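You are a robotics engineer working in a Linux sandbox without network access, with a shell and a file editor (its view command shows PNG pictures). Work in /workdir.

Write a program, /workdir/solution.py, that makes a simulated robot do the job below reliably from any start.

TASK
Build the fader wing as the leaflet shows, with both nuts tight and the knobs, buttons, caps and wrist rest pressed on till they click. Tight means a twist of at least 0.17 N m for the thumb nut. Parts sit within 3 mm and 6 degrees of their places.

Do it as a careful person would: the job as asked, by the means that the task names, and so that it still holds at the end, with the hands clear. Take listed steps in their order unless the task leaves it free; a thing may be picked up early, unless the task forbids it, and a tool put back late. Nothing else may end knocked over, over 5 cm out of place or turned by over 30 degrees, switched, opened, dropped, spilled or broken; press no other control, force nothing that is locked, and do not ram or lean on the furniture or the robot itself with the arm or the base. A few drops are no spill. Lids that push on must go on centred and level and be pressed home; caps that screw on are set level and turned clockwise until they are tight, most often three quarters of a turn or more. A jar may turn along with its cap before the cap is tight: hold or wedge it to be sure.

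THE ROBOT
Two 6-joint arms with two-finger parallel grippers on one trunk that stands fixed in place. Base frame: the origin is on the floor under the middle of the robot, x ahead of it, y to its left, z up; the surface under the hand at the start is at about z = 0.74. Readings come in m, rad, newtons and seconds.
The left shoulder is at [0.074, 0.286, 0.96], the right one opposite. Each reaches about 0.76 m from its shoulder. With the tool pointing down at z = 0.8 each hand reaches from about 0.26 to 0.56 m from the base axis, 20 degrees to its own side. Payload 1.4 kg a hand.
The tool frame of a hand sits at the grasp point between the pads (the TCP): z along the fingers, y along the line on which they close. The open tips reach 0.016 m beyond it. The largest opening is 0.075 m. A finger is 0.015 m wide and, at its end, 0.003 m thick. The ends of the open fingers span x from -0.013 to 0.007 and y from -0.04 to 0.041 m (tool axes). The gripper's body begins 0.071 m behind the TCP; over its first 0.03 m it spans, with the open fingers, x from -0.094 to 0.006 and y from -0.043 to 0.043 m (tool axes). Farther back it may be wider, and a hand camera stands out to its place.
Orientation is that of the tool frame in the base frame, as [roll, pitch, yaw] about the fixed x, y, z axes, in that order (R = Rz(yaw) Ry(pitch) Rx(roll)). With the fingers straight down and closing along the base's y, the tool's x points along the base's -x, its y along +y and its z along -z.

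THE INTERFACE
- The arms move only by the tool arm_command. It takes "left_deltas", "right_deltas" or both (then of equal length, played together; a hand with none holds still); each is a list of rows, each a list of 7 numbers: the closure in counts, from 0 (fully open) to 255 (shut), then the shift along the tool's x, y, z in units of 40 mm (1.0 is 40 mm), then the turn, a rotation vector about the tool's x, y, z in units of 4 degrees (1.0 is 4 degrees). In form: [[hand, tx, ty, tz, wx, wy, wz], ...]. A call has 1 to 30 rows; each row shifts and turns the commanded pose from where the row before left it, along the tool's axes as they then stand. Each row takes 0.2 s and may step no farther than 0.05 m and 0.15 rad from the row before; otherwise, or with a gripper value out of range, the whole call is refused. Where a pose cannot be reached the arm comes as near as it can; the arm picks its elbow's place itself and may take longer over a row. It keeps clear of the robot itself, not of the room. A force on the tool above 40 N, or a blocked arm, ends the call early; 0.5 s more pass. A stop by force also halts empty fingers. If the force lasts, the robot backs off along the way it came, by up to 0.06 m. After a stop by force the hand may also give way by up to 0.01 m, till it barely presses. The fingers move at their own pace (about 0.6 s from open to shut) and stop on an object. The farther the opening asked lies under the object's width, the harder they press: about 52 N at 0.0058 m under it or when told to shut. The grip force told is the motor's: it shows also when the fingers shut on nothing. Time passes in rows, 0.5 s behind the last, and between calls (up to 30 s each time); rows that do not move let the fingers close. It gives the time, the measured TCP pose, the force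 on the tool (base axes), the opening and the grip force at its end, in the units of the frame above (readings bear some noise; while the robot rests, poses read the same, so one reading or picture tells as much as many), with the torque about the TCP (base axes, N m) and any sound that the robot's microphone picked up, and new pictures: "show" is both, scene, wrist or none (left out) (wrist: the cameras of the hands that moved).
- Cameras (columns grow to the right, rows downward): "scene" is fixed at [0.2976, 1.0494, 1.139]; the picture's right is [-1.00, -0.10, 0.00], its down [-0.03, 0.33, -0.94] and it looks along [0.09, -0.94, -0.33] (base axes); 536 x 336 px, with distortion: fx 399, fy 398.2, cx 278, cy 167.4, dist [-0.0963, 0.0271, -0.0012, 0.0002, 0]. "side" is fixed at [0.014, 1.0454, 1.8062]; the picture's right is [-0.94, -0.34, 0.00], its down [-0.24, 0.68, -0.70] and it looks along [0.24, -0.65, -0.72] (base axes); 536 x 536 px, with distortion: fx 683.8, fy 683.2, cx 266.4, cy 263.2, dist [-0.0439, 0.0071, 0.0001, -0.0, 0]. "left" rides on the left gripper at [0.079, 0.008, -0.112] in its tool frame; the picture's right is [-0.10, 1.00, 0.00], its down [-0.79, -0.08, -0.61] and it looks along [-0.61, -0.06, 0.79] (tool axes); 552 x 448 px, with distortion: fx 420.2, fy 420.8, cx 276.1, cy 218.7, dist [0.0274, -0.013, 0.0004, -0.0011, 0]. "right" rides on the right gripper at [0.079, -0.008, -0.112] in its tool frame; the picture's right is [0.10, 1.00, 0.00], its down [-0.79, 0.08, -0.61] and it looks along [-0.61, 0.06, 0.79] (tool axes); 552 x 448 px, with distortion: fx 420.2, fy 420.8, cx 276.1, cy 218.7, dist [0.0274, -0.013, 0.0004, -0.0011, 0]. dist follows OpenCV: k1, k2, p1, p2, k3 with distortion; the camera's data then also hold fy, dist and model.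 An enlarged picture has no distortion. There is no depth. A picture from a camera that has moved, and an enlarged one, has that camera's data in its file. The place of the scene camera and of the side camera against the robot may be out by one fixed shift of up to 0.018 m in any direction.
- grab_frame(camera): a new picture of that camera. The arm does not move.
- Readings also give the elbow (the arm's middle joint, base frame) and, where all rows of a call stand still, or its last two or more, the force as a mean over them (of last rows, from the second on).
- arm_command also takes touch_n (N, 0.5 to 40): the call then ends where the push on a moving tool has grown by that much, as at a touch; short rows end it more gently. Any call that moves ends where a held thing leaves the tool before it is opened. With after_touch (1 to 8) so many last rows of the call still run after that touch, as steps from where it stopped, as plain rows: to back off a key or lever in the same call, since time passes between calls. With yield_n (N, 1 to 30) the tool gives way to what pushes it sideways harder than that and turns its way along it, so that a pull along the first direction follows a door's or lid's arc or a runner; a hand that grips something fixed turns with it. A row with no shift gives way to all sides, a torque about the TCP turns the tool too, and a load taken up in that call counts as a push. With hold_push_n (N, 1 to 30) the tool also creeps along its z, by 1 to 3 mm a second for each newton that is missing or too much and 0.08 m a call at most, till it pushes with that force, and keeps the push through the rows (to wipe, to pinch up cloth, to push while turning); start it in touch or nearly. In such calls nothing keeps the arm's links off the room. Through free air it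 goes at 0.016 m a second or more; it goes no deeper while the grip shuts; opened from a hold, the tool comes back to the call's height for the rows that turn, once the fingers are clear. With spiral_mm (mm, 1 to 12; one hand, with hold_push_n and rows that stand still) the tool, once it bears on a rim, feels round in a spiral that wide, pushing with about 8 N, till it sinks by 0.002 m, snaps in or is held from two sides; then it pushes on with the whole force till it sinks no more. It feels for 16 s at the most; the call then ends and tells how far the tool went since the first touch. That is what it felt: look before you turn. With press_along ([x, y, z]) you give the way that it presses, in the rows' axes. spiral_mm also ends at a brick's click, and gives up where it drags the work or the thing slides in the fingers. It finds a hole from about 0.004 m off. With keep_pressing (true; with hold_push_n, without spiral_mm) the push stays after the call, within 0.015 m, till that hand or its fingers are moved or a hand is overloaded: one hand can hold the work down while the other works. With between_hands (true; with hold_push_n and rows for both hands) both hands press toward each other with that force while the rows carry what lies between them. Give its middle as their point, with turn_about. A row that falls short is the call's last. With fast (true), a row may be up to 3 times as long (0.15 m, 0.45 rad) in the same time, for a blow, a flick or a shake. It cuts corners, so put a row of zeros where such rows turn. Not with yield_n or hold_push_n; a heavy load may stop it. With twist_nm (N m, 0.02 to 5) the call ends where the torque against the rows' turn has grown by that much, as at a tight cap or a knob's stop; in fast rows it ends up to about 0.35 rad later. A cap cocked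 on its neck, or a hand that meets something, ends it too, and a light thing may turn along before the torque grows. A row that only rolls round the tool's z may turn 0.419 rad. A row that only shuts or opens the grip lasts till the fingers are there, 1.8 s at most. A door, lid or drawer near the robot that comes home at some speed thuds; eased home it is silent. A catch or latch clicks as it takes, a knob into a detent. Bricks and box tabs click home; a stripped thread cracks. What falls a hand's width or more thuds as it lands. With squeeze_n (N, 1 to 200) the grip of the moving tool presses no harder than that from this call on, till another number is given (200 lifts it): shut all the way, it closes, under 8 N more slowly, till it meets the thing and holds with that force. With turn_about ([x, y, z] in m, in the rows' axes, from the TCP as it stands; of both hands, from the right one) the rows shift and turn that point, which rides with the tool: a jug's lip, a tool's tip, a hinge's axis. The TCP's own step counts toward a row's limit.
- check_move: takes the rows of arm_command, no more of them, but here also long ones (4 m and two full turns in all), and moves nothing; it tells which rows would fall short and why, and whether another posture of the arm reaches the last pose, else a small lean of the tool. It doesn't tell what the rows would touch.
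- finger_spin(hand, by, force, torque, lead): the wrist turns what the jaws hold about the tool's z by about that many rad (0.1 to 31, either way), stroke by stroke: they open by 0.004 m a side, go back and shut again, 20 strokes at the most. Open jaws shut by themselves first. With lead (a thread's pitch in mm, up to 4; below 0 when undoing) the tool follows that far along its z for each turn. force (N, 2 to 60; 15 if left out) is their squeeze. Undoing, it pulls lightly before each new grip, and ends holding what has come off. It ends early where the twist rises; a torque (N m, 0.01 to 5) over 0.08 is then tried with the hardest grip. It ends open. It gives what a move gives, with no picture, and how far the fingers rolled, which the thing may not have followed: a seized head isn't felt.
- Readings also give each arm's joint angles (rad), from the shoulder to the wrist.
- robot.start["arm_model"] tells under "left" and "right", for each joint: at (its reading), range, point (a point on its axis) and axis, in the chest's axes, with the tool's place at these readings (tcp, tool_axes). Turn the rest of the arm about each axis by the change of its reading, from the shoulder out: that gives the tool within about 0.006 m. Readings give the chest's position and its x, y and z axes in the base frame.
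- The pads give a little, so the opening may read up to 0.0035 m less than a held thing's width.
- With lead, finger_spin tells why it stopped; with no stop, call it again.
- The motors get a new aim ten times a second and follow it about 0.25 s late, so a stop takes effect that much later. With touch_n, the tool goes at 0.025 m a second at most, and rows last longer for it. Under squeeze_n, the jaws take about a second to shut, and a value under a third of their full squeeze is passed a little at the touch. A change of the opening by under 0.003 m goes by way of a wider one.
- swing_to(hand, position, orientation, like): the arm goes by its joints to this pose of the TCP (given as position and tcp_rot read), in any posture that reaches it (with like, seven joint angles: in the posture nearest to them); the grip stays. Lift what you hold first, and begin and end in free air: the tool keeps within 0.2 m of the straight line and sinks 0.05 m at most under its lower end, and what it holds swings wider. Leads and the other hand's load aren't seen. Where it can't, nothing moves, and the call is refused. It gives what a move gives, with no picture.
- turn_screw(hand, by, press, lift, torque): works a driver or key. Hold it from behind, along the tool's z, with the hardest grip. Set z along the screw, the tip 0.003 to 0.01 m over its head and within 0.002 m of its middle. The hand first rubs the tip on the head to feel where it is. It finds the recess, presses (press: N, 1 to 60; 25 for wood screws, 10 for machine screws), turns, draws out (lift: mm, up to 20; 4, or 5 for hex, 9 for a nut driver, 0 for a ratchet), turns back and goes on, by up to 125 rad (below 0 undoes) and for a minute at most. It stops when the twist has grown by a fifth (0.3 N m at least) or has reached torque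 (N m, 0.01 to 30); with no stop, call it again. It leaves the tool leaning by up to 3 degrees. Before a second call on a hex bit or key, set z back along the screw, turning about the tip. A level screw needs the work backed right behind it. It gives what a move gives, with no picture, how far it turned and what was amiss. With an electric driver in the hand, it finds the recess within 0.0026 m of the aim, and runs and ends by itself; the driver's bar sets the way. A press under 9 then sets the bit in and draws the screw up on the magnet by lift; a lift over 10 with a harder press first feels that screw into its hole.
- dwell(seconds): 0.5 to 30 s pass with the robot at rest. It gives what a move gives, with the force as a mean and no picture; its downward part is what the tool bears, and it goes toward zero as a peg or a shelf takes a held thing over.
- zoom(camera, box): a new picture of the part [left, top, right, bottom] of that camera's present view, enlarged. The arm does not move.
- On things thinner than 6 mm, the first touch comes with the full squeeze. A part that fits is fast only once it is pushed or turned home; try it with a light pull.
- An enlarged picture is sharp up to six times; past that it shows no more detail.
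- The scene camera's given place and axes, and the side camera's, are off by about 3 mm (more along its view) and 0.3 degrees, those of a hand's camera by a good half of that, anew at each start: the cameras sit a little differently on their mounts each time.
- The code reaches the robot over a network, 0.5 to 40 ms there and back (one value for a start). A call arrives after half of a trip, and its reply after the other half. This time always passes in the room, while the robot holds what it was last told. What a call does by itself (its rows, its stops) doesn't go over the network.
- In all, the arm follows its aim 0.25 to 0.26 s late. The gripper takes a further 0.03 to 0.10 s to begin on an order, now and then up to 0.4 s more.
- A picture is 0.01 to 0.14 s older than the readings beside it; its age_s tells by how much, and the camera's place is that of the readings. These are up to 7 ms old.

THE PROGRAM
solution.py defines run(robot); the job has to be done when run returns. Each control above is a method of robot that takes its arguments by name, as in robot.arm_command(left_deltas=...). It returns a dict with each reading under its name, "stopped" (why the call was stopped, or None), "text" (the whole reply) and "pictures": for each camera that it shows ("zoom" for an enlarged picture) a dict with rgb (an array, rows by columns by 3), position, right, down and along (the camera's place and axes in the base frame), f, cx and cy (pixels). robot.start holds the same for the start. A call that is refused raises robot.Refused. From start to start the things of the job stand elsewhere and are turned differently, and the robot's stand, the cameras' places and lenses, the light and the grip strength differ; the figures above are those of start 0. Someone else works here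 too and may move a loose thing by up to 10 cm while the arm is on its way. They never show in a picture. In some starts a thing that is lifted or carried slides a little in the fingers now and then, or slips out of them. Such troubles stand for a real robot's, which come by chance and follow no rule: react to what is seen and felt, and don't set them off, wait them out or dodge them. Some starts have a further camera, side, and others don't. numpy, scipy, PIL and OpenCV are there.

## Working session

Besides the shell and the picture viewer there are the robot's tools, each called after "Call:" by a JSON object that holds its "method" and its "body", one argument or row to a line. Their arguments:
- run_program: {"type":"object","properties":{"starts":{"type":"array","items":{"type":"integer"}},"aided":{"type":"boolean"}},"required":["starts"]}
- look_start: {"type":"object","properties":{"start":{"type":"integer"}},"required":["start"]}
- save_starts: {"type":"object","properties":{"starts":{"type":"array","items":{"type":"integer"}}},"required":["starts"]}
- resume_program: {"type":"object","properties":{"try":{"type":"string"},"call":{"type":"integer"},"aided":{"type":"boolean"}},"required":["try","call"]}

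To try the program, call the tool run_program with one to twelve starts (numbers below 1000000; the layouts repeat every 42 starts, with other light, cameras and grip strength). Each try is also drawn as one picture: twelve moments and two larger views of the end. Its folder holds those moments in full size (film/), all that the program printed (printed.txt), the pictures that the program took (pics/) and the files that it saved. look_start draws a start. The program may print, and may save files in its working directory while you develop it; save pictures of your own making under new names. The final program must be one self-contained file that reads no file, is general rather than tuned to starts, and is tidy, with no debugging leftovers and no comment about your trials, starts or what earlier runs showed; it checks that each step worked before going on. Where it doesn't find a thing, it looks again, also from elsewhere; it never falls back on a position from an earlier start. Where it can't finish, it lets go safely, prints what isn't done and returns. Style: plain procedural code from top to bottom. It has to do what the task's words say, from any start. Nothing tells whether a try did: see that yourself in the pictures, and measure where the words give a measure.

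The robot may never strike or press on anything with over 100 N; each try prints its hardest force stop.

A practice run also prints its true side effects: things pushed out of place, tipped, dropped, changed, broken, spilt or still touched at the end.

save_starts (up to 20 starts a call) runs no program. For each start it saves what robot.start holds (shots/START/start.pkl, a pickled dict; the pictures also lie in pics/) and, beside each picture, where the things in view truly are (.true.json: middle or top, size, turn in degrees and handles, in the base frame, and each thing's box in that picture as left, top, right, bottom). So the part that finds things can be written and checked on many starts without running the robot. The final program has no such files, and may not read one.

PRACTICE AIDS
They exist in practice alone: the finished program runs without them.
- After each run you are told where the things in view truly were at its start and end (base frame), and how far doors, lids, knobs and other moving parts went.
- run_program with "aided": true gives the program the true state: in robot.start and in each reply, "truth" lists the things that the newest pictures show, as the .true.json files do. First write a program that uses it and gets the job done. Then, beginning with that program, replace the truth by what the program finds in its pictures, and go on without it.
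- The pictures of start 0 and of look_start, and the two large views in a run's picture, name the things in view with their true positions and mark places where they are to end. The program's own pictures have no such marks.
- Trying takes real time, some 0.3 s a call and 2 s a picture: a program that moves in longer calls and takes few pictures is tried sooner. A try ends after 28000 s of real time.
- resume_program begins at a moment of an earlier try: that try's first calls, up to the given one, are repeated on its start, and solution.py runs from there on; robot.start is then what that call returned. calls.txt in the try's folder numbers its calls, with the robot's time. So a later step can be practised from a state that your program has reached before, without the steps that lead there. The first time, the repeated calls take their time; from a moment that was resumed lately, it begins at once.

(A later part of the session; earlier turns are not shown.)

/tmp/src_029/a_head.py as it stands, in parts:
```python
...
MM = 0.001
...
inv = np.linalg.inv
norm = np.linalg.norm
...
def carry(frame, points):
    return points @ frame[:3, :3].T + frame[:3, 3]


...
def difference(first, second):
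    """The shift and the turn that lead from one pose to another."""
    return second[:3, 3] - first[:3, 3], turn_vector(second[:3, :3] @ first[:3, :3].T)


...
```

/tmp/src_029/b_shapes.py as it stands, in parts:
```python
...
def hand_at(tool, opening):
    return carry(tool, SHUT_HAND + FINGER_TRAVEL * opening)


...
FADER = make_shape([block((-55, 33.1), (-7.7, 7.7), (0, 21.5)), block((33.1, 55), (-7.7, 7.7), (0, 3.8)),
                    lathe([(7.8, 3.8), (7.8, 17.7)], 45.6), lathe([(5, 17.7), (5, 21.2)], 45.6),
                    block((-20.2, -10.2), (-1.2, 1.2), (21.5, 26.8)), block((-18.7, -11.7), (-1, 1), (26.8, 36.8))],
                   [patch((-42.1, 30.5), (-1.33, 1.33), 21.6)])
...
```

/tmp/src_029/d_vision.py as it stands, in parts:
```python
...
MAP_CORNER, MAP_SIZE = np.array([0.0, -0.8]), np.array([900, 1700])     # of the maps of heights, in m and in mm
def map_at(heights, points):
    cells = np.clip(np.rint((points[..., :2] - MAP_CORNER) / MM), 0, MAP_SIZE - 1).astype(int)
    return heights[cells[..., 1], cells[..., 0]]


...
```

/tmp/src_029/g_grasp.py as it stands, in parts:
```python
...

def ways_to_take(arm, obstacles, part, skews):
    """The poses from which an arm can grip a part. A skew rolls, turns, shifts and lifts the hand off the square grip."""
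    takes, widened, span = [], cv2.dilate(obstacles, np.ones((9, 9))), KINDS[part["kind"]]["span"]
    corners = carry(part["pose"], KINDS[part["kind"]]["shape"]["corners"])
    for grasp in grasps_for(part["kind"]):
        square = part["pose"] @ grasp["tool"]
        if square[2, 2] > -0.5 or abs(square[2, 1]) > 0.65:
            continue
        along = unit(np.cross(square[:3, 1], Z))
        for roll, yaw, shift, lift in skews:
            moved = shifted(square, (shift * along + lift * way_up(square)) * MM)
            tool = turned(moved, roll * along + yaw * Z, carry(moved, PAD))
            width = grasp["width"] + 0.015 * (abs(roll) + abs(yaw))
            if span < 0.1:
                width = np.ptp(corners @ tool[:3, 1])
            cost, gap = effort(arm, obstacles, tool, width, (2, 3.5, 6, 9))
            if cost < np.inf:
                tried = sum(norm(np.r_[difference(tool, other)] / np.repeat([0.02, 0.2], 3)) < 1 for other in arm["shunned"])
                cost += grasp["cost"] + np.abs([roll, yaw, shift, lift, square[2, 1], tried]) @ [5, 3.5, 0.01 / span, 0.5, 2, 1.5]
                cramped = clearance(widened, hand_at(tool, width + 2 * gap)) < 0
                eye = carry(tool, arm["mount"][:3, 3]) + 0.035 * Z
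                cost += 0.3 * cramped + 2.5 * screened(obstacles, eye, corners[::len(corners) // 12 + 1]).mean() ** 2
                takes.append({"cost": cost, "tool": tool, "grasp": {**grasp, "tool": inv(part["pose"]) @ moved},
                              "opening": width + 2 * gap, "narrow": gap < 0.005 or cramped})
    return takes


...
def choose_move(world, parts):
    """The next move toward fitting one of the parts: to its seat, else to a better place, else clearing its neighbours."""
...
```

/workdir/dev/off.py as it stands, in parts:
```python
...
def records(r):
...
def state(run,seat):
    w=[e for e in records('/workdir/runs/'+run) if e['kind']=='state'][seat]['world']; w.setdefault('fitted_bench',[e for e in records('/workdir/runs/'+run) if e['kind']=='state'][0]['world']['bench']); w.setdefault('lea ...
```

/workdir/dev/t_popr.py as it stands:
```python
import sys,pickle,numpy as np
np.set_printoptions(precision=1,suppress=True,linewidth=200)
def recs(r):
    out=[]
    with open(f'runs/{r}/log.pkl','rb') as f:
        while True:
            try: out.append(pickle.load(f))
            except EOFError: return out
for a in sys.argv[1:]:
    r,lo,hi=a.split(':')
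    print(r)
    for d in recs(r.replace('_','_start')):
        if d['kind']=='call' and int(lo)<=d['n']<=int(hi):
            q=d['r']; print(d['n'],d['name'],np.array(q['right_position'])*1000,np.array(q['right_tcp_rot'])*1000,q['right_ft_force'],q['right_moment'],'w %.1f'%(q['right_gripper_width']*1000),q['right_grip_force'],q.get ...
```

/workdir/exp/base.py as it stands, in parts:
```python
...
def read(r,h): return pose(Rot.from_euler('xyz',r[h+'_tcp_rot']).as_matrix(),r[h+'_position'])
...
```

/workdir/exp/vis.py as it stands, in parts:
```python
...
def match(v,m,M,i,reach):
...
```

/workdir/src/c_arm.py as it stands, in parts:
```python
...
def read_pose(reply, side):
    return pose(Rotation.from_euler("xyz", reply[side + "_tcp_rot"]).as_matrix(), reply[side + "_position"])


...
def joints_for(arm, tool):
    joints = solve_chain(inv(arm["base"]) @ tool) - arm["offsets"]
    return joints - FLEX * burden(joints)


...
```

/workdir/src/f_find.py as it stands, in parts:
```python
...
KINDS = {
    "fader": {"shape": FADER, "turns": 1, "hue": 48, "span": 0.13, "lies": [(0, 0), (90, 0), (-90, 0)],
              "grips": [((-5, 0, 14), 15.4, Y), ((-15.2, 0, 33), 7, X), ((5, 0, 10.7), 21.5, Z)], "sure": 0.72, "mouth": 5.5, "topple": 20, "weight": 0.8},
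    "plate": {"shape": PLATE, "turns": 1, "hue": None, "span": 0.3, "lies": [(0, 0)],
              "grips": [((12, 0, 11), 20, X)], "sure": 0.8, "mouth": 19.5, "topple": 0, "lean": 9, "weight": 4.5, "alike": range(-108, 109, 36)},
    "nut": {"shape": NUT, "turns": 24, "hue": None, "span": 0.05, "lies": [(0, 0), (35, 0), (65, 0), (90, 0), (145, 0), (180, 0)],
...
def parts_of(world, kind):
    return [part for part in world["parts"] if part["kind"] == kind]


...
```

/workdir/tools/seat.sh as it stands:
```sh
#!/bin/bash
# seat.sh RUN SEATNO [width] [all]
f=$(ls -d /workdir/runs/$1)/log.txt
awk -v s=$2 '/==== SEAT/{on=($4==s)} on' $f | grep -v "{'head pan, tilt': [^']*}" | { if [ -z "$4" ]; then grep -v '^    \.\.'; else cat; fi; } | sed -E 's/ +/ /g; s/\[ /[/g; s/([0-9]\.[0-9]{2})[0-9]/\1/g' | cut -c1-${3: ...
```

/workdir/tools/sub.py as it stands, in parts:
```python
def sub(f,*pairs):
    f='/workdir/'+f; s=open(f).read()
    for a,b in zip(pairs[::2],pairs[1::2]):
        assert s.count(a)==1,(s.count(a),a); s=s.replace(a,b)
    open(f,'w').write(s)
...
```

Call:
{"method": "run_program", "body": {
  "starts": [70,28,93,58]
}}

```text
start 70: the program ran to its end; ended at 683 s after 378 calls; force stops 0; side effects: none; picture: runs/030_start70/film.png
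truly, at the start (base frame, m): fader wing chassis middle [0.44, 0.28, 0.775], turned -90.0 degrees; face plate middle [0.474, 0.55, 0.758], turned -90.0 degrees; motor fader middle [0.589, 0.135, 0.768], turned 179.0 degrees; motor fader middle [0.525, 0.05, 0.768], turned -93.0 degrees; motor fader middle [0.518, -0.189, 0.759], turned 50.0 degrees; motor fader middle [0.632, -0.095, 0.748], turned 175.0 degrees; wrist rest middle [0.301, 0.526, 0.759], turned -90.0 degrees; fader cap middle [0.382, -0.086, 0.756], turned -20.0 degrees; mute button middle [0.261, -0.048, 0.748], turned 10.0 degrees; green knob middle [0.243, -0.1, 0.749], turned -48.0 degrees; fader cap middle [0.438, -0.045, 0.756], turned -82.0 degrees; mute button middle [0.254, 0.109, 0.746], turned 73.0 degrees; red knob middle [0.246, 0.164, 0.749], turned -177.0 degrees; fader cap middle [0.426, -0.19, 0.747], turned -85.0 degrees; mute button middle [0.611, -0.001, 0.751], turned -135.0 degrees; blue knob middle [0.302, -0.116, 0.758], turned 169.0 degrees
truly, at the end (base frame, m): fader wing chassis middle [0.44, 0.28, 0.775], turned -90.0 degrees; face plate middle [0.474, 0.55, 0.758], turned -90.0 degrees; motor fader middle [0.381, 0.06, 0.768], turned -61.0 degrees; motor fader middle [0.525, 0.05, 0.768], turned -93.0 degrees; motor fader middle [0.518, -0.189, 0.759], turned 50.0 degrees; motor fader middle [0.404, 0.003, 0.757], turned 64.0 degrees; wrist rest middle [0.301, 0.526, 0.759], turned -90.0 degrees; fader cap middle [0.382, -0.086, 0.756], turned -20.0 degrees; mute button middle [0.261, -0.048, 0.748], turned 10.0 degrees; green knob middle [0.243, -0.1, 0.749], turned -48.0 degrees; fader cap middle [0.438, -0.045, 0.756], turned -82.0 degrees; mute button middle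 [0.254, 0.109, 0.746], turned 73.0 degrees; red knob middle [0.246, 0.164, 0.749], turned -177.0 degrees; fader cap middle [0.426, -0.19, 0.747], turned -85.0 degrees; mute button middle [0.373, 0.1, 0.755], turned -79.0 degrees; blue knob middle [0.302, -0.116, 0.758], turned 169.0 degrees

start 28: the program ran to its end; ended at 667 s after 360 calls; force stops 0; side effects: none; picture: runs/030_start28/film.png
truly, at the start (base frame, m): fader wing chassis middle [0.44, 0.28, 0.775], turned -90.0 degrees; face plate middle [0.475, 0.55, 0.758], turned -90.0 degrees; motor fader middle [0.589, 0.135, 0.768], turned 179.0 degrees; motor fader middle [0.525, 0.05, 0.768], turned -93.0 degrees; motor fader middle [0.518, -0.19, 0.759], turned 50.0 degrees; motor fader middle [0.632, -0.096, 0.748], turned 175.0 degrees; wrist rest middle [0.301, 0.526, 0.759], turned -90.0 degrees; fader cap middle [0.382, -0.086, 0.756], turned -20.0 degrees; mute button middle [0.261, -0.048, 0.748], turned 10.0 degrees; green knob middle [0.243, -0.1, 0.749], turned -48.0 degrees; fader cap middle [0.438, -0.045, 0.756], turned -82.0 degrees; mute button middle [0.254, 0.108, 0.746], turned 73.0 degrees; red knob middle [0.246, 0.164, 0.749], turned -177.0 degrees; fader cap middle [0.426, -0.19, 0.747], turned -85.0 degrees; mute button middle [0.611, -0.001, 0.751], turned -135.0 degrees; blue knob middle [0.302, -0.116, 0.758], turned 169.0 degrees
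truly, at the end (base frame, m): fader wing chassis middle [0.44, 0.28, 0.775], turned -90.0 degrees; face plate middle [0.475, 0.55, 0.758], turned -90.0 degrees; motor fader middle [0.381, 0.102, 0.768], turned -121.0 degrees; motor fader middle [0.525, 0.05, 0.768], turned -93.0 degrees; motor fader middle [0.518, -0.19, 0.759], turned 50.0 degrees; motor fader middle [0.425, 0.0, 0.757], turned 65.0 degrees; wrist rest middle [0.301, 0.526, 0.759], turned -90.0 degrees; fader cap middle [0.382, -0.086, 0.756], turned -20.0 degrees; mute button middle [0.261, -0.048, 0.748], turned 10.0 degrees; green knob middle [0.243, -0.1, 0.749], turned -48.0 degrees; fader cap middle [0.438, -0.045, 0.756], turned -82.0 degrees; mute button middle [0.254, 0.108, 0.746], turned 73.0 degrees; red knob middle [0.246, 0.164, 0.749], turned -177.0 degrees; fader cap middle [0.426, -0.19, 0.747], turned -85.0 degrees; mute button middle [0.335, 0.064, 0.755], turned -158.0 degrees; blue knob middle [0.302, -0.116, 0.758], turned 169.0 degrees

start 93: the program ran to its end; ended at 716 s after 414 calls; force stops 0; side effects: none; picture: runs/030_start93/film.png
truly, at the start (base frame, m): fader wing chassis middle [0.44, 0.23, 0.775], turned -90.0 degrees; face plate middle [0.475, 0.5, 0.758], turned -90.0 degrees; motor fader middle [0.525, 0.055, 0.768], turned -88.0 degrees; motor fader middle [0.525, 0.0, 0.768], turned -93.0 degrees; motor fader middle [0.525, -0.055, 0.768], turned -89.0 degrees; motor fader middle [0.525, -0.11, 0.768], turned -92.0 degrees; wrist rest middle [0.321, 0.5, 0.759], turned -90.0 degrees; fader cap middle [0.64, 0.004, 0.747], turned 20.0 degrees; mute button middle [0.249, -0.171, 0.746], turned 122.0 degrees; green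 knob middle [0.248, 0.145, 0.749], turned 43.0 degrees; fader cap middle [0.596, 0.154, 0.756], turned -174.0 degrees; mute button middle [0.428, -0.093, 0.755], turned -95.0 degrees; red knob middle [0.486, -0.23, 0.749], turned -167.0 degrees; fader cap middle [0.289, -0.236, 0.747], turned -42.0 degrees; mute button middle [0.331, -0.144, 0.755], turned -8.0 degrees; blue knob middle [0.266, -0.066, 0.749], turned -20.0 degrees
truly, at the end (base frame, m): fader wing chassis middle [0.44, 0.23, 0.775], turned -90.0 degrees; face plate middle [0.475, 0.5, 0.758], turned -90.0 degrees; motor fader middle [0.525, 0.055, 0.768], turned -88.0 degrees; motor fader middle [0.36, 0.01, 0.768], turned -93.0 degrees; motor fader middle [0.526, -0.055, 0.768], turned -89.0 degrees; motor fader middle [0.525, -0.11, 0.768], turned -92.0 degrees; wrist rest middle [0.321, 0.5, 0.759], turned -90.0 degrees; fader cap middle [0.354, -0.091, 0.756], turned 101.0 degrees; mute button middle [0.249, -0.171, 0.746], turned 122.0 degrees; green knob middle [0.248, 0.145, 0.749], turned 43.0 degrees; fader cap middle [0.338, 0.071, 0.756], turned 146.0 degrees; mute button middle [0.428, -0.093, 0.755], turned -95.0 degrees; red knob middle [0.486, -0.23, 0.749], turned -167.0 degrees; fader cap middle [0.289, -0.236, 0.747], turned -42.0 degrees; mute button middle [0.331, -0.144, 0.755], turned -8.0 degrees; blue knob middle [0.266, -0.066, 0.749], turned -20.0 degrees

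start 58: the program ran to its end; ended at 404 s after 223 calls; force stops 0; side effects: none; picture: runs/030_start58/film.png
truly, at the start (base frame, m): fader wing chassis middle [0.44, 0.13, 0.775], turned -90.0 degrees; face plate middle [0.474, 0.4, 0.758], turned -90.0 degrees; motor fader middle [0.525, -0.045, 0.768], turned -88.0 degrees; motor fader middle [0.525, -0.1, 0.768], turned -93.0 degrees; motor fader middle [0.637, -0.152, 0.759], turned -9.0 degrees; motor fader middle [0.555, -0.294, 0.765], turned 16.0 degrees; wrist rest middle [0.321, 0.4, 0.759], turned -90.0 degrees; fader cap middle [0.466, -0.233, 0.756], turned 41.0 degrees; mute button middle [0.254, -0.08, 0.746], turned -172.0 degrees; green knob middle [0.29, 0.226, 0.758], turned -115.0 degrees; fader cap middle [0.425, -0.1, 0.756], turned -86.0 degrees; mute button middle [0.273, -0.337, 0.746], turned 77.0 degrees; red knob middle [0.29, 0.123, 0.758], turned 20.0 degrees; fader cap middle [0.263, -0.224, 0.747], turned 87.0 degrees; mute button middle [0.269, 0.056, 0.75], turned 11.0 degrees; blue knob middle [0.374, -0.334, 0.749], turned -65.0 degrees
truly, at the end (base frame, m): fader wing chassis middle [0.44, 0.13, 0.775], turned -90.0 degrees; face plate middle [0.474, 0.4, 0.758], turned -90.0 degrees; motor fader middle [0.525, -0.045, 0.768], turned -88.0 degrees; motor fader middle [0.525, -0.1, 0.768], turned -93.0 degrees; motor fader middle [0.355, -0.032, 0.768], turned -89.0 degrees; motor fader middle [0.555, -0.294, 0.765], turned 16.0 degrees; wrist rest middle [0.321, 0.4, 0.759], turned -90.0 degrees; fader cap middle [0.466, -0.233, 0.756], turned 41.0 degrees; mute button middle [0.254, -0.08, 0.746], turned -172.0 degrees; green knob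 middle [0.29, 0.226, 0.758], turned -115.0 degrees; fader cap middle [0.425, -0.1, 0.756], turned -86.0 degrees; mute button middle [0.273, -0.337, 0.746], turned 77.0 degrees; red knob middle [0.29, 0.123, 0.758], turned 20.0 degrees; fader cap middle [0.263, -0.224, 0.747], turned 87.0 degrees; mute button middle [0.269, 0.056, 0.75], turned 11.0 degrees; blue knob middle [0.374, -0.334, 0.749], turned -65.0 degrees
```

```bash
cd /workdir && for s in 70 28 93 58; do echo "== $s"; tools/seat.sh 030_start$s 0 110 | grep "MOVE\|grip\|not lifted\|!!\|aside"; done
```

```text
== 70
[212] MOVE fader right 11.22 [601.4 -95.1 747.8] z [0.8 -0. -0.6]
[224] grip 4.78 opening 25.00 width 25.00 7.00
[230] MOVE fader right 12.71 [603.7 -95.5 747.8] z [0.4 0.5 -0.8]
[242] grip 6.79 opening 44.00 width 43.70 21.50
[248] MOVE fader right 12.74 [605.7 -94.7 747.8] z [0.8 -0. -0.6]
[261] grip 5.03 opening 25.00 width 24.70 7.00
[267] MOVE fader right 13.36 [605.6 -95.2 747.8] z [0.7 -0.3 -0.7]
[275] grip 10.57 opening 30.25 width 30.70 7.00
[281] MOVE fader right 13.15 [605.7 -95.7 747.8] z [0.3 0.6 -0.7]
[293] grip 1.21 opening 50.00 width 21.10 21.50
[295] aside 7.21 [411.6 17.5 756.8] tilt 89
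[312] MOVE button left 5.12 [603.2 3.2 744. ] z [0.4 -0.7 -0.7]
[329] grip 1.80 opening 28.00 width 15.10 16.00
[331] aside 1.44 [366.8 98.3 751.2] tilt 14
[341] MOVE fader left 3.58 [576.5 135.8 749. ] z [-0. -0.2 -1. ]
[356] grip 0.63 opening 33.40 width 15.10 15.40
[358] aside 0.63 [367.6 59.6 749. ] tilt 0
== 28
[220] MOVE fader right 11.21 [601.2 -96.7 747.8] z [0.8 -0. -0.6]
[232] grip 5.16 opening 25.00 width 25.20 7.00
[238] MOVE fader right 12.72 [603.4 -95.5 747.8] z [0.8 -0. -0.6]
[250] grip 4.40 opening 25.00 width 24.80 7.00
[256] MOVE fader right 12.83 [603. -96. 747.8] z [0.4 0.5 -0.8]
[275] grip 6.43 opening 44.00 width 43.90 21.50
[281] MOVE fader right 12.85 [604. -95.8 747.8] z [0.3 0.6 -0.7]
[298] grip 0.85 opening 33.75 width 21.10 21.50
[300] aside 7.51 [416.4 17.4 757.1] tilt 89
[310] MOVE button left 5.07 [602.9 3.1 743.8] z [0.4 -0.7 -0.6]
[323] grip 0.21 opening 28.00 width 15.00 16.00
[325] aside 1.62 [326.4 59.8 751.1] tilt 14
[335] MOVE fader left 3.33 [576.9 135.4 749. ] z [0.4 -0. -0.9]
[346] grip 1.37 opening 25.00 width 7.80 7.00
[348] aside 0.66 [367.9 99.4 749. ] tilt 0
== 93
[334] MOVE cap right 3.61 [629.5 -1.1 740. ] z [0.7 0.2 -0.7]
[341] MOVE cap right 8.43 [624.8 -3.4 746.5] z [0.7 0.2 -0.7]
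[355] grip 3.93 opening 42.00 width 23.00 24.00
[357] aside 4.74 [351.3 -100.7 755.4] tilt 84
[367] MOVE cap left 1.72 [585.4 149.9 749. ] z [0.3 0. -0.9]
[380] grip 0.69 opening 42.00 width 23.30 24.00
[382] aside 0.12 [330.5 66.2 749. ] tilt 0
[389] MOVE fader left 0.98 [514.1 -5.5 749. ] z [0.4 -0. -0.9]
[400] grip 0.93 opening 33.40 width 15.10 15.40
[402] aside 0.59 [350.3 6.1 749. ] tilt 0
== 58
[201] MOVE fader right 3.04 [631.4 -158.8 740. ] z [0.3 0.4 -0.9]
[212] grip 0.87 opening 37.60 width 15.20 15.40
[214] aside 0.64 [352.9 -33.6 749. ] tilt 0
```

```bash
cd /workdir && tools/calls.sh 030_start70 230 244 150 | grep -v "head pan\|board"; python3 dev/t_popr.py 030_70:234:243; tools/calls.sh 030_start93 341 356 150 | grep -v "head pan\|board\|nudge"; python3 dev/t_popr.py 030_93:345:356; python3 dev/show.py 4 0.6 030_70:215,233,284 030_93:344; grep -n "^def hand_at" -A14 src/b_shapes.py; grep -n "^FADER" -A4 src/b_shapes.py
```

```text
[230] fit fader 0.83 1.00 [622.1 -96.2 747.8] tilt 90
[230] MOVE fader right 12.71 [603.7 -95.5 747.8] z [0.4 0.5 -0.8]
[232] renewed [-4.2 26.8 4.7 -7.8 -13.6 12.6]
[233] locate fader 0.90 [1 1.1 0.7 0.1 -0.1 6.1] tilt 90 1
[233] sag -0.66
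[235] line_up [0.9 0.5 -6.9 -2.8] [-4.2 9.8]
[236] nudge [0 12.6 0 -5.9 0 0 ] [1.6 6.9 -8.4 -7.4 -1.4 0.8] [1.6 1.8 1.6 1.4 1.6 1.6]
[236] line_up [-1.3 -1.4 -6.5 -4.6] [-8.1 17.5]
[237] nudge [0 8.9 0 9 6.1 0 ] [0.7 1.3 -3.2 3.3 3.2 0.5] [1.6 1.9 1.6 1.9 1.8 1.6]
[237] line_up [-1.3 -1.4 -6.4 -3 ] [-5.4 16.7]
[238] nudge [0 8.8 0 9.2 5.4 0 ] [-1.8 1.6 -3.3 1.9 -0.9 -0.7] [1.6 1.9 1.6 2.1 2.1 1.6]
[238] line_up [-1.8 -0.5 -6.4 -2.3] [-5.8 16.6]
[239] line_up [-1.9 -0.6 -5.9 -2.6] [-5.3 17.2]
[240] nudge [0 8 0 10.1 1.1 0 ] [0.5 -1.7 1.6 0.1 -0.5 0.6] [1.6 1.9 1.6 1.9 1.7 1.6]
[240] line_up [-1.5 -1 -6.3 -2.9] [-6 16.8]
[241] nudge [0 8.9 0 8.9 3.3 0 ] [0.2 2.5 -5.4 3.2 0.2 0.1] [1.6 1.9 1.6 2.1 1.9 1.6]
[241] line_up [-1.8 -1.1 -6.4 -2.9] [-5.8 16.5]
[242] nudge [0 8.6 0 10.6 3.7 0 ] [0.4 -0.5 1.5 -2.3 -1 -0.5] [1.6 1.9 1.6 2.4 2.2 1.6]
[242] line_up [-1.8 -1.5 -6.4 -4.3] [-6.7 17.7]
[242] grip 6.79 opening 44.00 width 43.70 21.50
030_70
234 arm_command [ 623.7 -100.2  786.1] [ 3082.   619. -2341.] [-2.7, 0.5, 0.6] [-0.01, -0.03, 0.03] w 43.7 0.1 
235 arm_command [624.9 -98.  756.1] [ 3082.   627. -2330.] [0.6, 0.6, 2.1] [-0.05, 0.06, -0.06] w 43.7 0.0 
236 arm_command [627.1 -96.9 756.1] [ 3086.   634. -2328.] [0.9, 1.2, -0.7] [0.01, -0.01, -0.02] w 43.7 0.0 
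237 arm_command [627.4 -96.8 756.1] [ 3088.   633. -2328.] [0.6, -0.1, -0.2] [-0.05, 0.03, -0.02] w 43.7 0.3 
238 arm_command [627.7 -97.  756.1] [ 3088.   633. -2328.] [-2.3, -0.2, 0.1] [0.0, -0.02, 0.01] w 43.7 0.0 
239 arm_command [627.5 -97.2 755.1] [ 3088.   632. -2328.] [-7.5, -2.2, 3.8] [-0.04, 0.01, 0.01] w 43.9 0.6 
240 arm_command [627.5 -97.  756. ] [ 3088.   633. -2328.] [-0.8, -1.6, 0.4] [-0.01, -0.04, 0.0] w 43.9 0.4 
241 arm_command [627.8 -96.8 756.1] [ 3088.   633. -2328.] [-3.1, -1.0, -0.8] [0.04, -0.06, 0.0] w 43.7 0.2 
242 arm_command [627.8 -96.5 756.1] [ 3088.   634. -2327.] [-2.6, -0.5, 0.1] [-0.01, -0.04, 0.02] w 43.7 0.0 
243 arm_command [627.9 -96.5 756.3] [ 3089.   635. -2327.] [-2.6, -0.3, 0.3] [-0.01, -0.04, -0.02] w 43.7 0.1 
[341] locate cap 0.96 [-4.7 -2.3 7.9 -543.2 1473.7 6.9] tilt 89 1
[341] sag -1.36
[341] MOVE cap right 8.43 [624.8 -3.4 746.5] z [0.7 0.2 -0.7]
[343] renewed [0.9 28.9 5.1 -12.8 9.6 6 ]
[344] locate cap 0.93 [-0.1 0.1 1.1 0.1 0 4 ] tilt 89 1
[344] sag -1.07
[346] line_up [3.1 -0.7 -3.2 -8.5] [1 -5.5]
[347] line_up [3.4 -1.8 -3.4 -8.4] [1.9 -3.3]
[348] line_up [3.2 -1.5 -3.5 -3.2] [3.6 -1.8]
[349] line_up [1.9 1.1 -3.3 7.1] [7.7 -0.6]
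[350] line_up [1.5 2.2 -2.8 7.3] [7.7 -0.4]
[351] line_up [2.5 -0.6 -3.3 2.5] [5 -0.1]
[352] line_up [2.4 -0.5 -3.2 6.3] [8.3 2 ]
[353] line_up [2.2 0 -3.3 6.6] [7.9 1.6]
[355] grip 3.93 opening 42.00 width 23.00 24.00
030_93
345 arm_command [632.    0.1 792.8] [ 3082.   750. -2838.] [0.5, 0.0, 0.6] [0.0, 0.01, -0.02] w 42.0 0.1 
346 arm_command [631.5  -1.3 759.4] [ 3082.   747. -2826.] [0.3, -0.8, 2.6] [-0.1, 0.15, -0.05] w 42.0 0.1 
347 arm_command [631.2   0.  760.2] [ 3084.   749. -2825.] [-1.5, -0.7, 0.6] [-0.05, 0.09, -0.03] w 42.0 0.1 
348 arm_command [631.3   0.2 760.3] [ 3087.   750. -2827.] [-5.7, -2.9, -0.1] [-0.01, 0.04, -0.02] w 42.0 0.0 
349 arm_command [632.   -1.2 760.1] [ 3093.   750. -2831.] [-0.2, 0.0, -0.4] [-0.09, 0.13, -0.08] w 42.0 0.1 
350 arm_command [631.9  -2.2 759.1] [ 3094.   749. -2831.] [-2.8, -1.6, 3.0] [-0.11, 0.27, 0.01] w 42.0 0.0 
351 arm_command [631.9  -0.9 760. ] [ 3091.   751. -2831.] [3.8, 1.7, -0.1] [-0.08, 0.2, 0.01] w 42.0 0.1 
352 arm_command [632.   -0.8 760. ] [ 3095.   752. -2831.] [-1.9, -0.8, 1.5] [-0.03, 0.06, -0.02] w 42.0 0.1 
353 arm_command [632.   -0.7 760.1] [ 3095.   752. -2831.] [-0.9, -0.4, 0.4] [0.02, 0.02, -0.03] w 42.0 0.2 
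354 arm_command [632.   -0.4 760.3] [ 3095.   752. -2829.] [-0.7, -0.4, 0.1] [0.02, -0.01, 0.01] w 24.0 5.1 
355 arm_command [632.   -0.4 760.4] [ 3095.   752. -2829.] [-0.5, -1.1, 0.2] [0.0, 0.02, 0.02] w 23.0 57.9 
356 arm_command [633.1  -1.  779.7] [ 3082.   750. -2829.] [-1.3, -0.7, -2.2] [0.02, -0.08, -0.02] w 23.0 57.8 
78:def hand_at(tool, opening):
79-    return carry(tool, SHUT_HAND + FINGER_TRAVEL * opening)
80-
81-
82-def chassis_solids():
83-    solids = [block((-90.3, 119.2), (-106.7, 106.7), (0, 8.9)), block((-88.8, 116.6), (-79.8, 79.8), (8.9, 10.7)),
84-              block((-125, -95.8), (-106.7, 106.7), (0, 20.3)), block((-95.8, -90.3), (-106.7, 106.7), (0, 32.5)),
85-              block((119.2, 125), (-106.7, 106.7), (0, 32.5))]
86-    for side in (1, -1):
87-        solids += [rounded(block((-125, 125), (106.7 * side, 119.2 * side), (0, 35.5)), 3.4),
88-                   lathe([(6.55, 8.9), (6.55, 33.3)], -20, 90 * side, 6),
89-                   lathe([(2.9, 33.3), (2.9, 50.7), (1.5, 52)], -20, 90 * side, 12),
90-                   lathe([(2.9, 20.3), (2.9, 28.9), (1.5, 30.4)], -111.2, 60 * side, 12)]
91-    for y in CHANNELS:
92-        solids += [block((-89.4, 28.2), (y + 8.3 * side, y + 11.3 * side), (10.7, 16.2)) for side in (1, -1)]
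109:FADER = make_shape([block((-55, 33.1), (-7.7, 7.7), (0, 21.5)), block((33.1, 55), (-7.7, 7.7), (0, 3.8)),
110-                    lathe([(7.8, 3.8), (7.8, 17.7)], 45.6), lathe([(5, 17.7), (5, 21.2)], 45.6),
111-                    block((-20.2, -10.2), (-1.2, 1.2), (21.5, 26.8)), block((-18.7, -11.7), (-1, 1), (26.8, 36.8))],
112-                   [patch((-42.1, 30.5), (-1.33, 1.33), 21.6)])
113-CAP = make_shape([rounded(block((-12, 12), (-6.5, 6.5), (0, 14.1)), 1.5)], [patch((-1.05, 1.05), (-6.1, 6.1), 14.25)])
```

View /workdir/view/a.png

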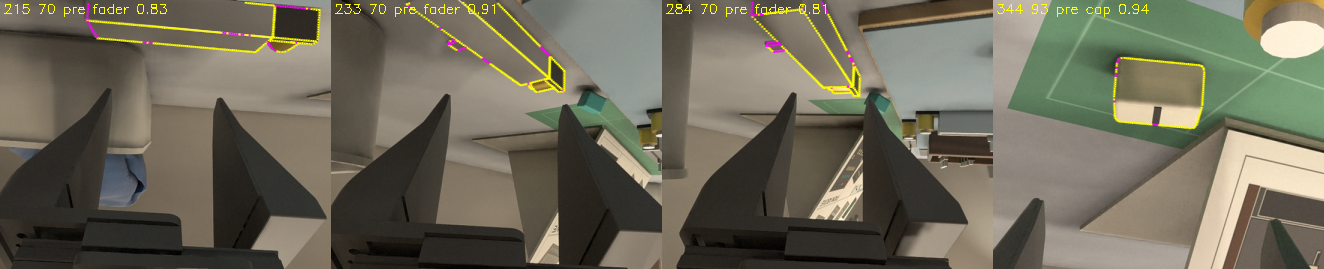

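```bash
cd /workdir && sed -n 55,80p src/b_shapes.py && cat > dev/t_self.py <<'E'
exec(open('/workdir/dev/off.py').read())
import re
np.set_printoptions(precision=1,suppress=True,linewidth=200)
for d in sys.argv[1:]:
  for d in sorted(glob.glob('/workdir/runs/'+d)):
    R=records(d); V={e['n']:e for e in R if e['kind']=='view'}; C={e['n']:e for e in R if e['kind']=='call'}
    S={e['n']:e for e in R if e['kind']=='send'}
    for line in open(d+'/log.txt'):
        m=re.match(r'\[(\d+)\] grip ([\d.]+) opening ([\d.]+) width ([\d.]+) ([\d.]+)',line)
        if not m: continue
        n=int(m[1]); miss=float(m[2]); op=float(m[3])*MM
        f=[e for e in R if e['kind']=='fit' and e['n']<=n and e['tag'].startswith('pre') and e['name'] in KINDS][-1]
        v=V[f['view']]['view']; side=v['side']
        k0=max(k for k in C if k<f['view']); k1=max(k for k in C if k<=n-2*(miss<4))
        T=v['tool']@inv(read_pose(C[k0]['r'],side))@read_pose(C[k1]['r'],side)
        shape=KINDS[f['name']]['shape']; H=np.full(MAP_SIZE[::-1],0.6,np.float32)
        for s in sorted((carry(f['pose'],s*MM) for s in shape['solids']),key=lambda s:s[:,2].max()):
            cv2.fillConvexPoly(H,cv2.convexHull(np.rint((s[:,:2]-MAP_CORNER)/MM).astype(np.int32)),float(s[:,2].max()))
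        P=hand_at(T,op); c=P[:,2]-map_at(H,P); low=P[:,2].min()-carry(f['pose'],shape['corners'])[:,2].min()
        if miss>2.5 or c.min()<0.001: print(os.path.basename(d),n,f['name'],'miss %.1f'%miss,'own %.1f'%(c.min()*1000),carry(inv(T),P[c.argmin()])*1000,'lowest %.1f'%(low*1000),carry(inv(T),P[P[:,2].argmin()])*1000,'lean %d'%np.degrees(np.arccos(-T[2,2])),m[5])
E
python3 dev/t_self.py '030_*' 029_start70
```

```text
def finger_solids(opening, toe=6.5):
    """The two fingers and their slides, in the tool's frame."""
    solids = [block((-95, 7), (-45, 45), (-92, -65))]
    sections = ((-6.1, 2.9, 16), (-25.3, 7.2, -8), (-48, 17, -30), (-95, 27, -51), (-95, 28, -68))
    for side in (1, -1):
        rings = [block((heel, toe), (side * opening / 2, side * (opening / 2 + thick)), [z]) for heel, thick, z in sections]
        solids += [np.vstack(pair) for pair in zip(rings, rings[1:])]
    return solids


def hand_points(opening):
    """Points all over the hand, with its camera and its motor, in the tool's frame."""
    camera = np.vstack([block([x], (-19, 19), [z]) for x, z in ((5, -108), (5, -150), (89, -108), (103, -127))])
    solids = [*finger_solids(opening), camera, block((-76, -12), (-32, 32), (-200, -92))]
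    blends = [np.linspace([1, 0], [0, 1], count) for count in (6, 7, 3)]
    return np.einsum("ai,bj,ck,sijkd->sabcd", *blends, np.reshape(solids, (-1, 2, 2, 2, 3))).reshape(-1, 3) * MM


SHUT_HAND, FINGER_TRAVEL = hand_points(0), hand_points(1000) - hand_points(0)


def hand_at(tool, opening):
    return carry(tool, SHUT_HAND + FINGER_TRAVEL * opening)

030_start28 232 fader miss 5.2 own 4.4 [  6.5 -18.8  -3.2] lowest 8.3 [  6.5 -15.4  16. ] lean 52 7.000
030_start28 250 fader miss 4.4 own 4.1 [ 6.5 18.8 -3.2] lowest 8.0 [ 6.5 15.4 16. ] lean 52 7.000
030_start28 275 fader miss 6.4 own -2.7 [ 2.3 22.  16. ] lowest 10.0 [  6.5 -24.9  16. ] lean 39 21.500
030_start28 298 fader miss 0.9 own -0.8 [-6.1 16.9 16. ] lowest 4.7 [ 6.5 19.8 16. ] lean 51 21.500
030_start70 224 fader miss 4.8 own 4.7 [  6.5 -18.8  -3.2] lowest 8.5 [  6.5 -15.4  16. ] lean 52 7.000
030_start70 242 fader miss 6.8 own -0.8 [ 0.2 22.  16. ] lowest 10.7 [ 6.5 24.9 16. ] lean 39 21.500
030_start70 261 fader miss 5.0 own 4.6 [ 6.5 18.8 -3.2] lowest 8.4 [ 6.5 15.4 16. ] lean 52 7.000
030_start70 275 fader miss 10.6 own 5.4 [  6.5 -19.7   6.4] lowest 14.3 [  6.5 -18.   16. ] lean 46 7.000
030_start70 293 fader miss 1.2 own -4.8 [  6.5 -27.9  16. ] lowest 4.0 [  6.5 -27.9  16. ] lean 39 21.500
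030_start93 355 cap miss 3.9 own 110.3 [-74.6  -0.  -65. ] lowest 8.5 [ 6.5 23.9 16. ] lean 44 24.000
029_start70 371 fader miss 4.7 own 4.8 [  6.5 -18.8  -3.2] lowest 8.6 [  6.5 -15.4  16. ] lean 52 7.000
029_start70 395 fader miss 4.1 own 5.8 [ 6.5 25.  -8. ] lowest 6.4 [  6.5 -27.9  16. ] lean 51 21.500
029_start70 409 fader miss 4.7 own 0.8 [  6.5 -25.   16. ] lowest 9.1 [ 6.5 27.9 16. ] lean 52 21.500
029_start70 423 fader miss 4.3 own 6.2 [ 6.5 25.  -8. ] lowest 6.5 [  6.5 -27.9  16. ] lean 51 21.500
029_start70 437 fader miss 4.6 own -1.6 [ 0.2 25.  16. ] lowest 8.9 [ 6.5 27.9 16. ] lean 51 21.500
029_start70 449 fader miss 13.6 own 4.3 [ 6.5 21.5 11.2] lowest 17.0 [ 6.5 20.7 16. ] lean 53 7.000
029_start70 463 fader miss 4.8 own 6.8 [ 6.5 25.  -8. ] lowest 7.3 [  6.5 -27.9  16. ] lean 51 21.500
029_start70 494 button miss 4.2 own -0.2 [ 0.2 14.  16. ] lowest 6.1 [  6.5 -16.9  16. ] lean 47 16.000
029_start70 516 button miss 3.7 own 6.5 [ -9.9 -14.   11.2] lowest 3.0 [ 6.5 16.9 16. ] lean 42 16.000
```

```bash
cd /workdir && python3 - <<'E'
exec(open('tools/sub.py').read())
sub('src/g_grasp.py',
'''def ways_to_take(arm, obstacles, part, skews):''',
'''def fouling(fader, hand):
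    """How many millimetres the hand would reach into a fader's body, with a margin around it."""
    points, body = carry(inv(fader["pose"]), hand) / MM, FADER["solids"][0]
    return max(np.minimum(points - body.min(0), body.max(0) - points).min(1).max() + 1.8, 0)


def ways_to_take(arm, obstacles, part, skews):''',
'''                takes.append({"cost": cost,''',
'''                if part["kind"] == "fader":
                    cost += fouling(part, hand_at(tool, width + 2 * gap))
                takes.append({"cost": cost,''')
E
cat > dev/t_foul.py <<'E'
exec(open('/workdir/dev/off.py').read())
np.set_printoptions(precision=2,suppress=True,linewidth=200)
for run,seat in (('029_start70',3),('028_start28',3)):
    w=state(run,seat)
    for s in('left','right'): w[s]['shunned']=[]
    P=parts_of(w,'fader')
    for k in range(7):
        m=choose_move(w,P)
        if m['cost']==np.inf: print('none'); break
        print(run,m['arm']['side'],'%.2f'%m['cost'],m['tool'][:3,2],m['opening'],m['grasp']['width'],'foul %.1f'%fouling(m['part'],hand_at(m['tool'],m['opening'])),'askew %.2f'%norm(difference(m['part']['pose']@m['grasp']['tool'],m['tool'])[1]),'J3 %.2f'%joints_for(m['arm'],m['tool'])[2])
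        m['arm']['shunned'].append(m['tool'])
E
python3 dev/t_foul.py
```

```text
029_start70 right 12.88 [ 0.29  0.72 -0.62] 0.03875000000000001 0.021500000000000002 foul 0.0 askew 0.35 J3 0.90
029_start70 right 13.03 [ 0.27  0.32 -0.91] 0.0377 0.021500000000000002 foul 0.0 askew 0.28 J3 0.71
029_start70 right 13.48 [ 0.47  0.53 -0.71] 0.05 0.021500000000000002 foul 0.7 askew 0.70 J3 1.10
029_start70 right 13.66 [ 0.25  0.52 -0.81] 0.0327 0.021500000000000002 foul 0.0 askew 0.28 J3 0.73
029_start70 right 13.80 [ 0.25  0.52 -0.81] 0.0327 0.021500000000000002 foul 0.0 askew 0.28 J3 0.71
029_start70 right 14.38 [ 0.29  0.72 -0.62] 0.03875000000000001 0.021500000000000002 foul 0.0 askew 0.35 J3 0.90
029_start70 right 14.53 [ 0.27  0.32 -0.91] 0.0377 0.021500000000000002 foul 0.0 askew 0.28 J3 0.71
028_start28 right 12.87 [ 0.29  0.72 -0.62] 0.03875000000000001 0.021500000000000002 foul 0.0 askew 0.35 J3 0.90
028_start28 right 13.00 [ 0.27  0.32 -0.91] 0.0377 0.021500000000000002 foul 0.0 askew 0.28 J3 0.71
028_start28 right 13.62 [ 0.25  0.52 -0.81] 0.0327 0.021500000000000002 foul 0.0 askew 0.28 J3 0.74
028_start28 right 13.77 [ 0.25  0.52 -0.81] 0.0327 0.021500000000000002 foul 0.0 askew 0.28 J3 0.71
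028_start28 right 13.98 [ 0.42  0.46 -0.78] 0.044 0.021500000000000002 foul 0.9 askew 0.70 J3 0.87
028_start28 right 14.37 [ 0.29  0.72 -0.62] 0.03875000000000001 0.021500000000000002 foul 0.0 askew 0.35 J3 0.90
028_start28 right 14.40 [ 0.28  0.1  -0.96] 0.0377 0.021500000000000002 foul 0.0 askew 0.28 J3 0.52
```

```bash
cd /workdir && cat > dev/t_foul.py <<'E'
exec(open('/workdir/dev/off.py').read())
np.set_printoptions(precision=2,suppress=True,linewidth=200)
real=fouling
for d in sorted(glob.glob('/workdir/runs/029_*'))+sorted(glob.glob('/workdir/runs/027_*')):
    w=state(os.path.basename(d),0)
    for s in('left','right'): w[s]['shunned']=[]
    out=[]
    for p in parts_of(w,'fader'):
        if p['pose'][2,2]>.999 and p['pose'][0,3]<.55: continue
        fouling=lambda *a:0; a=choose_move(w,[p]); fouling=real; b=choose_move(w,[p])
        out.append('%.2f/%.2f'%(a['cost'],b['cost']))
    print(os.path.basename(d),*out,flush=True)
E
timeout 560 python3 dev/t_foul.py | awk '{printf "%s | ", $0; if (NR%2==0) print ""}'
```

```text
029_start20 0.60/0.60 | 029_start29 0.50/0.50 | 
029_start62 0.59/0.59 | 029_start63 | 
029_start64 | 029_start65 | 
029_start66 | 029_start67 | 
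029_start68 | 029_start69 1.18/1.18 | 
029_start70 2.99/2.99 11.22/13.02 | 029_start71 | 
027_start103 1.34/1.34 8.86/8.86 | 027_start47 | 
027_start58 3.06/3.06 | 027_start59 | 
027_start86 9.54/9.77 0.38/0.38 | 027_start88 | 
027_start90 1.25/1.25 | 027_start92 | 
027_start93 | 027_start95 1.50/1.50 | 
027_start96 | 027_start98 | 
```

```bash
cd /workdir && tools/seat.sh 029_start64 19 110 | grep -v "wiggled\|sag" | head -75
```

```text
[2261] ==== SEAT 19 wrist rest t 3688.90 cpu 645.03 wall 5255.53 MB 232
[2261] MOVE wrist rest left seat_goals 0.39 [221.6 497. 749.1] z [0. -0. -1.]
[2265] locate wrist rest 0.92 [-3.1 1.3 1.1 -70.3 68. 1.1] tilt 5 1
[2269] grip 0.67 opening 44.00 width 26.50 26.00
[2274] chassis 0.83 [0.4 0.7 2.5 0. 0.5 -0. ]
[2275] held 0.70 [4.1 -0.1 -0.4 5.7 -25.2 -0.2] width 26.50
[2282] chassis 0.73 [0.3 1. -0.4 1.1 0.4 1.9]
[2290] dipped 0 [0.1 -1.3 9. -8.1 10.3 -2.9]
[2294] felt [4. -2.5 7.2 -13.7 -9.4 10.5] 
[2297] chassis 0.85 [-1. -0.3 -0.1 0.7 0.3 0.1]
[2298] held 0.69 [-1.1 -0.5 -0.2 2.1 -5.2 -6.4] width 26.50
[2301] chassis 0.78 [0.6 -0.6 0.5 0.7 0.3 -0. ]
[2312] dipped 1 [0.5 0.2 8.3 -9.5 11.9 5.1]
[2316] felt [3.9 -0.2 5.2 -3.4 -7.7 2.7] 
[2319] chassis 0.89 [-0.6 0.5 -0.3 0.6 0.2 -0.8]
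[2320] held 0.88 [0.3 0.2 -0.5 7.9 -7.4 3.7] width 26.10
[2323] chassis 0.79 [0.8 -0.4 0.4 0.3 0.1 0.1]
[2325] dipped 2 [0.6 0. 8.6 -18. 2.9 -0.8]
[2329] felt [3.1 -0.3 7.8 -7.5 -6.8 -3.5] 
[2332] chassis 0.88 [-0.6 0.6 -0.7 0.1 -0.1 0.7]
[2333] held 0.89 [3.9 0.1 -0.2 4. -3.4 1.7] width 26.10
[2337] chassis 0.77 [0.6 0.8 -0.1 0.2 0.1 2.5]
[2340] dipped 3 [1.4 -0.6 9.4 -13.3 18.6 -2.2]
[2344] felt [3.9 -2.3 8.6 -9.9 -4.6 -1.8] 
[2347] chassis 0.90 [-0.7 -1. -0. 0.2 -0. -3.3]
[2348] held 0.89 [-0.5 0.1 0.2 -3.6 5. -0.1] width 26.10
[2351] chassis 0.81 [1. 0.8 0.6 0.3 0.2 3.1]
[2356] dipped 4 [0.4 -0.6 8.5 -5.1 2.5 0. ]
[2360] felt [3.5 -1.5 7.9 -6.6 -8.5 -6.3] 
[2363] held 0.93 [-0.6 0.1 0.4 -8. 0.4 -0.6] width 26.10
[2363] aside 0.05 [367.7 491.2 749.1] tilt 0
[2367] held 0.93 [-1.8 0.1 0.3 -3.8 5. 0.5] width 26.10
[2376] chassis again 0.90 [0.6 -2.1 0.2 -0.9 -2.5 -5. ]
[2376] MOVE wrist rest left seat_goals 0.40 [367.7 491.2 749.1] z [-0. -0. -1.]
[2379] locate wrist rest 1.05 [3.8 8.3 -0.1 -0. 0. 6.7] tilt 0 1
[2385] grip 0.89 opening 44.00 width 25.00 26.00
[2390] chassis 0.82 [-0.9 -1.2 1.5 0.3 0.3 -2.5]
[2391] held 0.98 [0.5 0.5 -0. 2.1 5.6 3.5] width 25.00
[2397] chassis 0.75 [0.4 -1.4 1.1 0.4 0.2 -5. ]
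[2401] dipped 0 [-2.6 1.9 4.6 4.7 28.5 1.5]
[2405] felt [-2.2 1. 4.4 3.1 20.5 5.2] 
[2408] chassis 0.82 [-0.4 2.2 -0.4 0.7 0.4 2.8]
[2409] held 0.99 [-0. 0. -0.1 -0.5 -6.3 -1.4] width 25.00
[2412] chassis 0.73 [0.3 -1.3 0.3 0.3 0.1 -2.5]
[2418] dipped 1 [-2.6 0.6 4.8 8.6 23.2 1.7]
[2422] felt [-2.2 -0.8 4.5 2.9 19.5 -1.9] 
[2425] chassis 0.86 [-0.5 0.9 -0.4 0.6 0.3 3. ]
[2426] held 0.99 [-0. 0. 0. -2.6 -6.8 -1.1] width 25.00
[2430] chassis 0.75 [0.2 -1.2 0.2 0.7 0.3 -1.7]
[2433] dipped 2 [-1.9 1.9 5. -1.9 27.2 3.1]
[2437] felt [-1.5 0.8 4.6 1.7 18.3 0.8] 
[2440] chassis 0.87 [0.1 1.3 -0.1 0.6 0.2 2.4]
[2441] held 0.99 [-0.1 0. 0. -2.3 -5.9 -0.6] width 25.00
[2444] chassis 0.76 [0.7 0.1 0.1 0.3 0.1 2. ]
[2454] dipped 3 [-2.7 1.3 5.2 7.8 18.6 1.5]
[2458] felt [-1.9 -0.1 4.6 -0.1 15.8 3.8] 
[2461] chassis 0.87 [-0.5 1.6 0. 0.5 0.2 2.8]
[2462] held 0.99 [0. 0. 0.2 -4.9 -7.2 -1.2] width 25.00
[2466] chassis 0.76 [0.3 -1.3 0.3 0.3 0.1 -1.9]
[2472] dipped 4 [-1.9 2.5 4.6 0.3 25.1 4.9]
[2476] felt [-1.2 0.5 4.2 -1.3 19.6 0.8] 
[2483] held 0.99 [-0.2 0. -0. 0.2 -7.9 0.3] width 25.00
[2483] aside 0.05 [366.7 491.2 749.1] tilt 0
[2487] held 0.99 [-0. -0. 0.1 -0.9 -1.6 -0.5] width 25.00
[2496] chassis again 0.91 [0.6 -2.3 -0. -4. -1. -4.7]
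[2496] MOVE wrist rest left seat_goals 0.40 [366.7 491.2 749.1] z [0. 0. -1.]
[2499] locate wrist rest 1.05 [2.1 0.9 -0.3 -0. 0. 4.3] tilt 0 1
[2506] grip 0.38 opening 44.00 width 25.00 26.00
[2511] chassis 0.83 [-0.3 -1.3 2.1 0.1 0.4 -3.2]
[2512] held 0.98 [0. 0.6 0.3 -3.7 -15.7 -0.3] width 25.00
[2517] chassis 0.78 [0.5 0.7 0.2 0.7 0.4 1.4]
[2528] dipped 0 [0.1 -1.3 5.5 -7.9 11.7 -9.9]
[2536] chassis 0.94 [-0.6 0.2 1.7 0.3 -0.1 0.6]
[2536] inspect 0.99 [0.1 -0. 0.2 -2.6 4.2 0.8]
[2540] from above
```

```bash
cd /workdir && cat > dev/t_reststat.py <<'E'
import glob,re,os
for d in sorted(glob.glob('/workdir/runs/02[89]_*')):
    t=open(d+'/log.txt').read()
    if '==== SEAT 19' not in t: continue
    t=t.split('==== SEAT 19')[1]; out=[]
    L=[l for l in t.split('\n') if re.search(r'\] (dipped|  felt|grip)',l)]
    for l in L:
        if 'grip' in l: out.append('G'); continue
        v=[float(x) for x in re.findall(r'-?\d+\.\d*',l.split('[')[-1])]
        out.append(('(%.1f %.1f %.1f'%tuple(v[:3])) if 'dipped' in l else '>%.1f %.1f %.1f)'%tuple(v[:3]))
    print(os.path.basename(d)[2:].replace('start',''),''.join(out)[:260])
E
python3 dev/t_reststat.py
```

```text
8_20 
8_21 G(-1.1 1.3 4.8>0.2 0.3 4.3)(-1.5 1.3 4.0>1.0 -0.8 2.2)
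8_22 G(1.0 -0.8 8.1>3.6 -2.2 6.6)(0.9 0.2 8.2>4.0 -1.6 7.0)(1.2 1.4 8.3>3.0 -0.3 7.5)(0.4 -0.5 8.4>0.6 -1.5 8.0)(0.8 -0.2 9.1>1.3 -1.0 8.6)G(-1.1 0.5 4.7>0.2 -0.1 2.8)
8_23 G(-1.1 0.1 4.8>-0.8 0.7 4.1)(-0.7 0.4 4.3>2.1 -2.3 2.6)
8_24 G(-0.9 0.7 5.1>-0.5 -1.1 1.0)
8_25 G(2.6 -1.7 10.4>2.2 -2.6 10.6)(-1.3 1.1 4.1>-0.0 -1.5 2.1)
8_26 G(-1.9 -0.5 4.3>0.3 -1.3 2.2)
8_27 G(-0.8 1.4 4.8>1.4 -0.1 1.9)
8_28 G(-2.1 1.0 3.5>-0.5 -0.1 1.2)
8_29 G(-0.4 1.1 5.0>0.2 0.3 4.2)(-0.5 1.1 4.8>-1.4 0.3 4.3)(-0.5 0.4 5.2>2.2 -1.1 3.0)
8_59 G(-2.4 0.8 3.6>-0.2 0.5 2.4)
8_93 G(-1.4 -0.0 4.6>0.3 -0.8 1.8)
9_20 GG(-2.5 0.8 4.6>1.8 -0.4 2.8)
9_29 G(-1.7 1.3 4.8>-1.1 1.4 4.7)(-1.6 1.0 4.7>-2.3 0.3 4.4)(-1.2 0.1 5.4>1.6 -0.8 3.6)
9_62 GG(-1.6 0.8 5.1>-1.8 -0.2 5.0)(-2.6 0.7 5.3>-2.5 0.3 5.0)(-1.1 2.0 4.8>-1.0 1.8 4.4)(-2.2 1.5 4.8>-2.0 1.0 4.4)(-3.4 0.9 4.5>-2.9 1.1 4.1)G(-1.2 1.8 5.6>-1.1 0.7 4.9)(-1.1 1.9 5.7>-1.4 -0.2 5.2)(-1.2 1.0 5.2>-1.6 0.9 5.0)(-1.8 1.6 5.4>1.2 -0.9 3.3)
9_63 G(-2.9 0.5 3.5>-1.3 -0.8 1.8)
9_64 G(0.1 -1.3 9.0>4.0 -2.5 7.2)(0.5 0.2 8.3>3.9 -0.2 5.2)(0.6 0.0 8.6>3.1 -0.3 7.8)(1.4 -0.6 9.4>3.9 -2.3 8.6)(0.4 -0.6 8.5>3.5 -1.5 7.9)G(-2.6 1.9 4.6>-2.2 1.0 4.4)(-2.6 0.6 4.8>-2.2 -0.8 4.5)(-1.9 1.9 5.0>-1.5 0.8 4.6)(-2.7 1.3 5.2>-1.9 -0.1 4.6)(-1.9 2.5 4.6>-
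9_65 G(-1.6 0.6 5.1>-0.7 0.4 4.1)(-2.2 0.5 5.4>1.6 -1.2 3.4)
9_66 G(-1.0 1.0 5.2>0.5 -1.4 4.0)
9_67 G(-1.8 1.2 4.7>0.3 -0.2 3.1)
9_68 G(-2.1 -0.7 4.8>-0.5 -0.8 2.1)
9_69 G(-1.3 1.4 4.9>0.8 0.3 2.6)
9_70 
9_71 G(-2.1 1.8 4.7>-1.8 0.2 4.4)(-1.2 1.3 4.9>0.9 -1.9 3.3)
```

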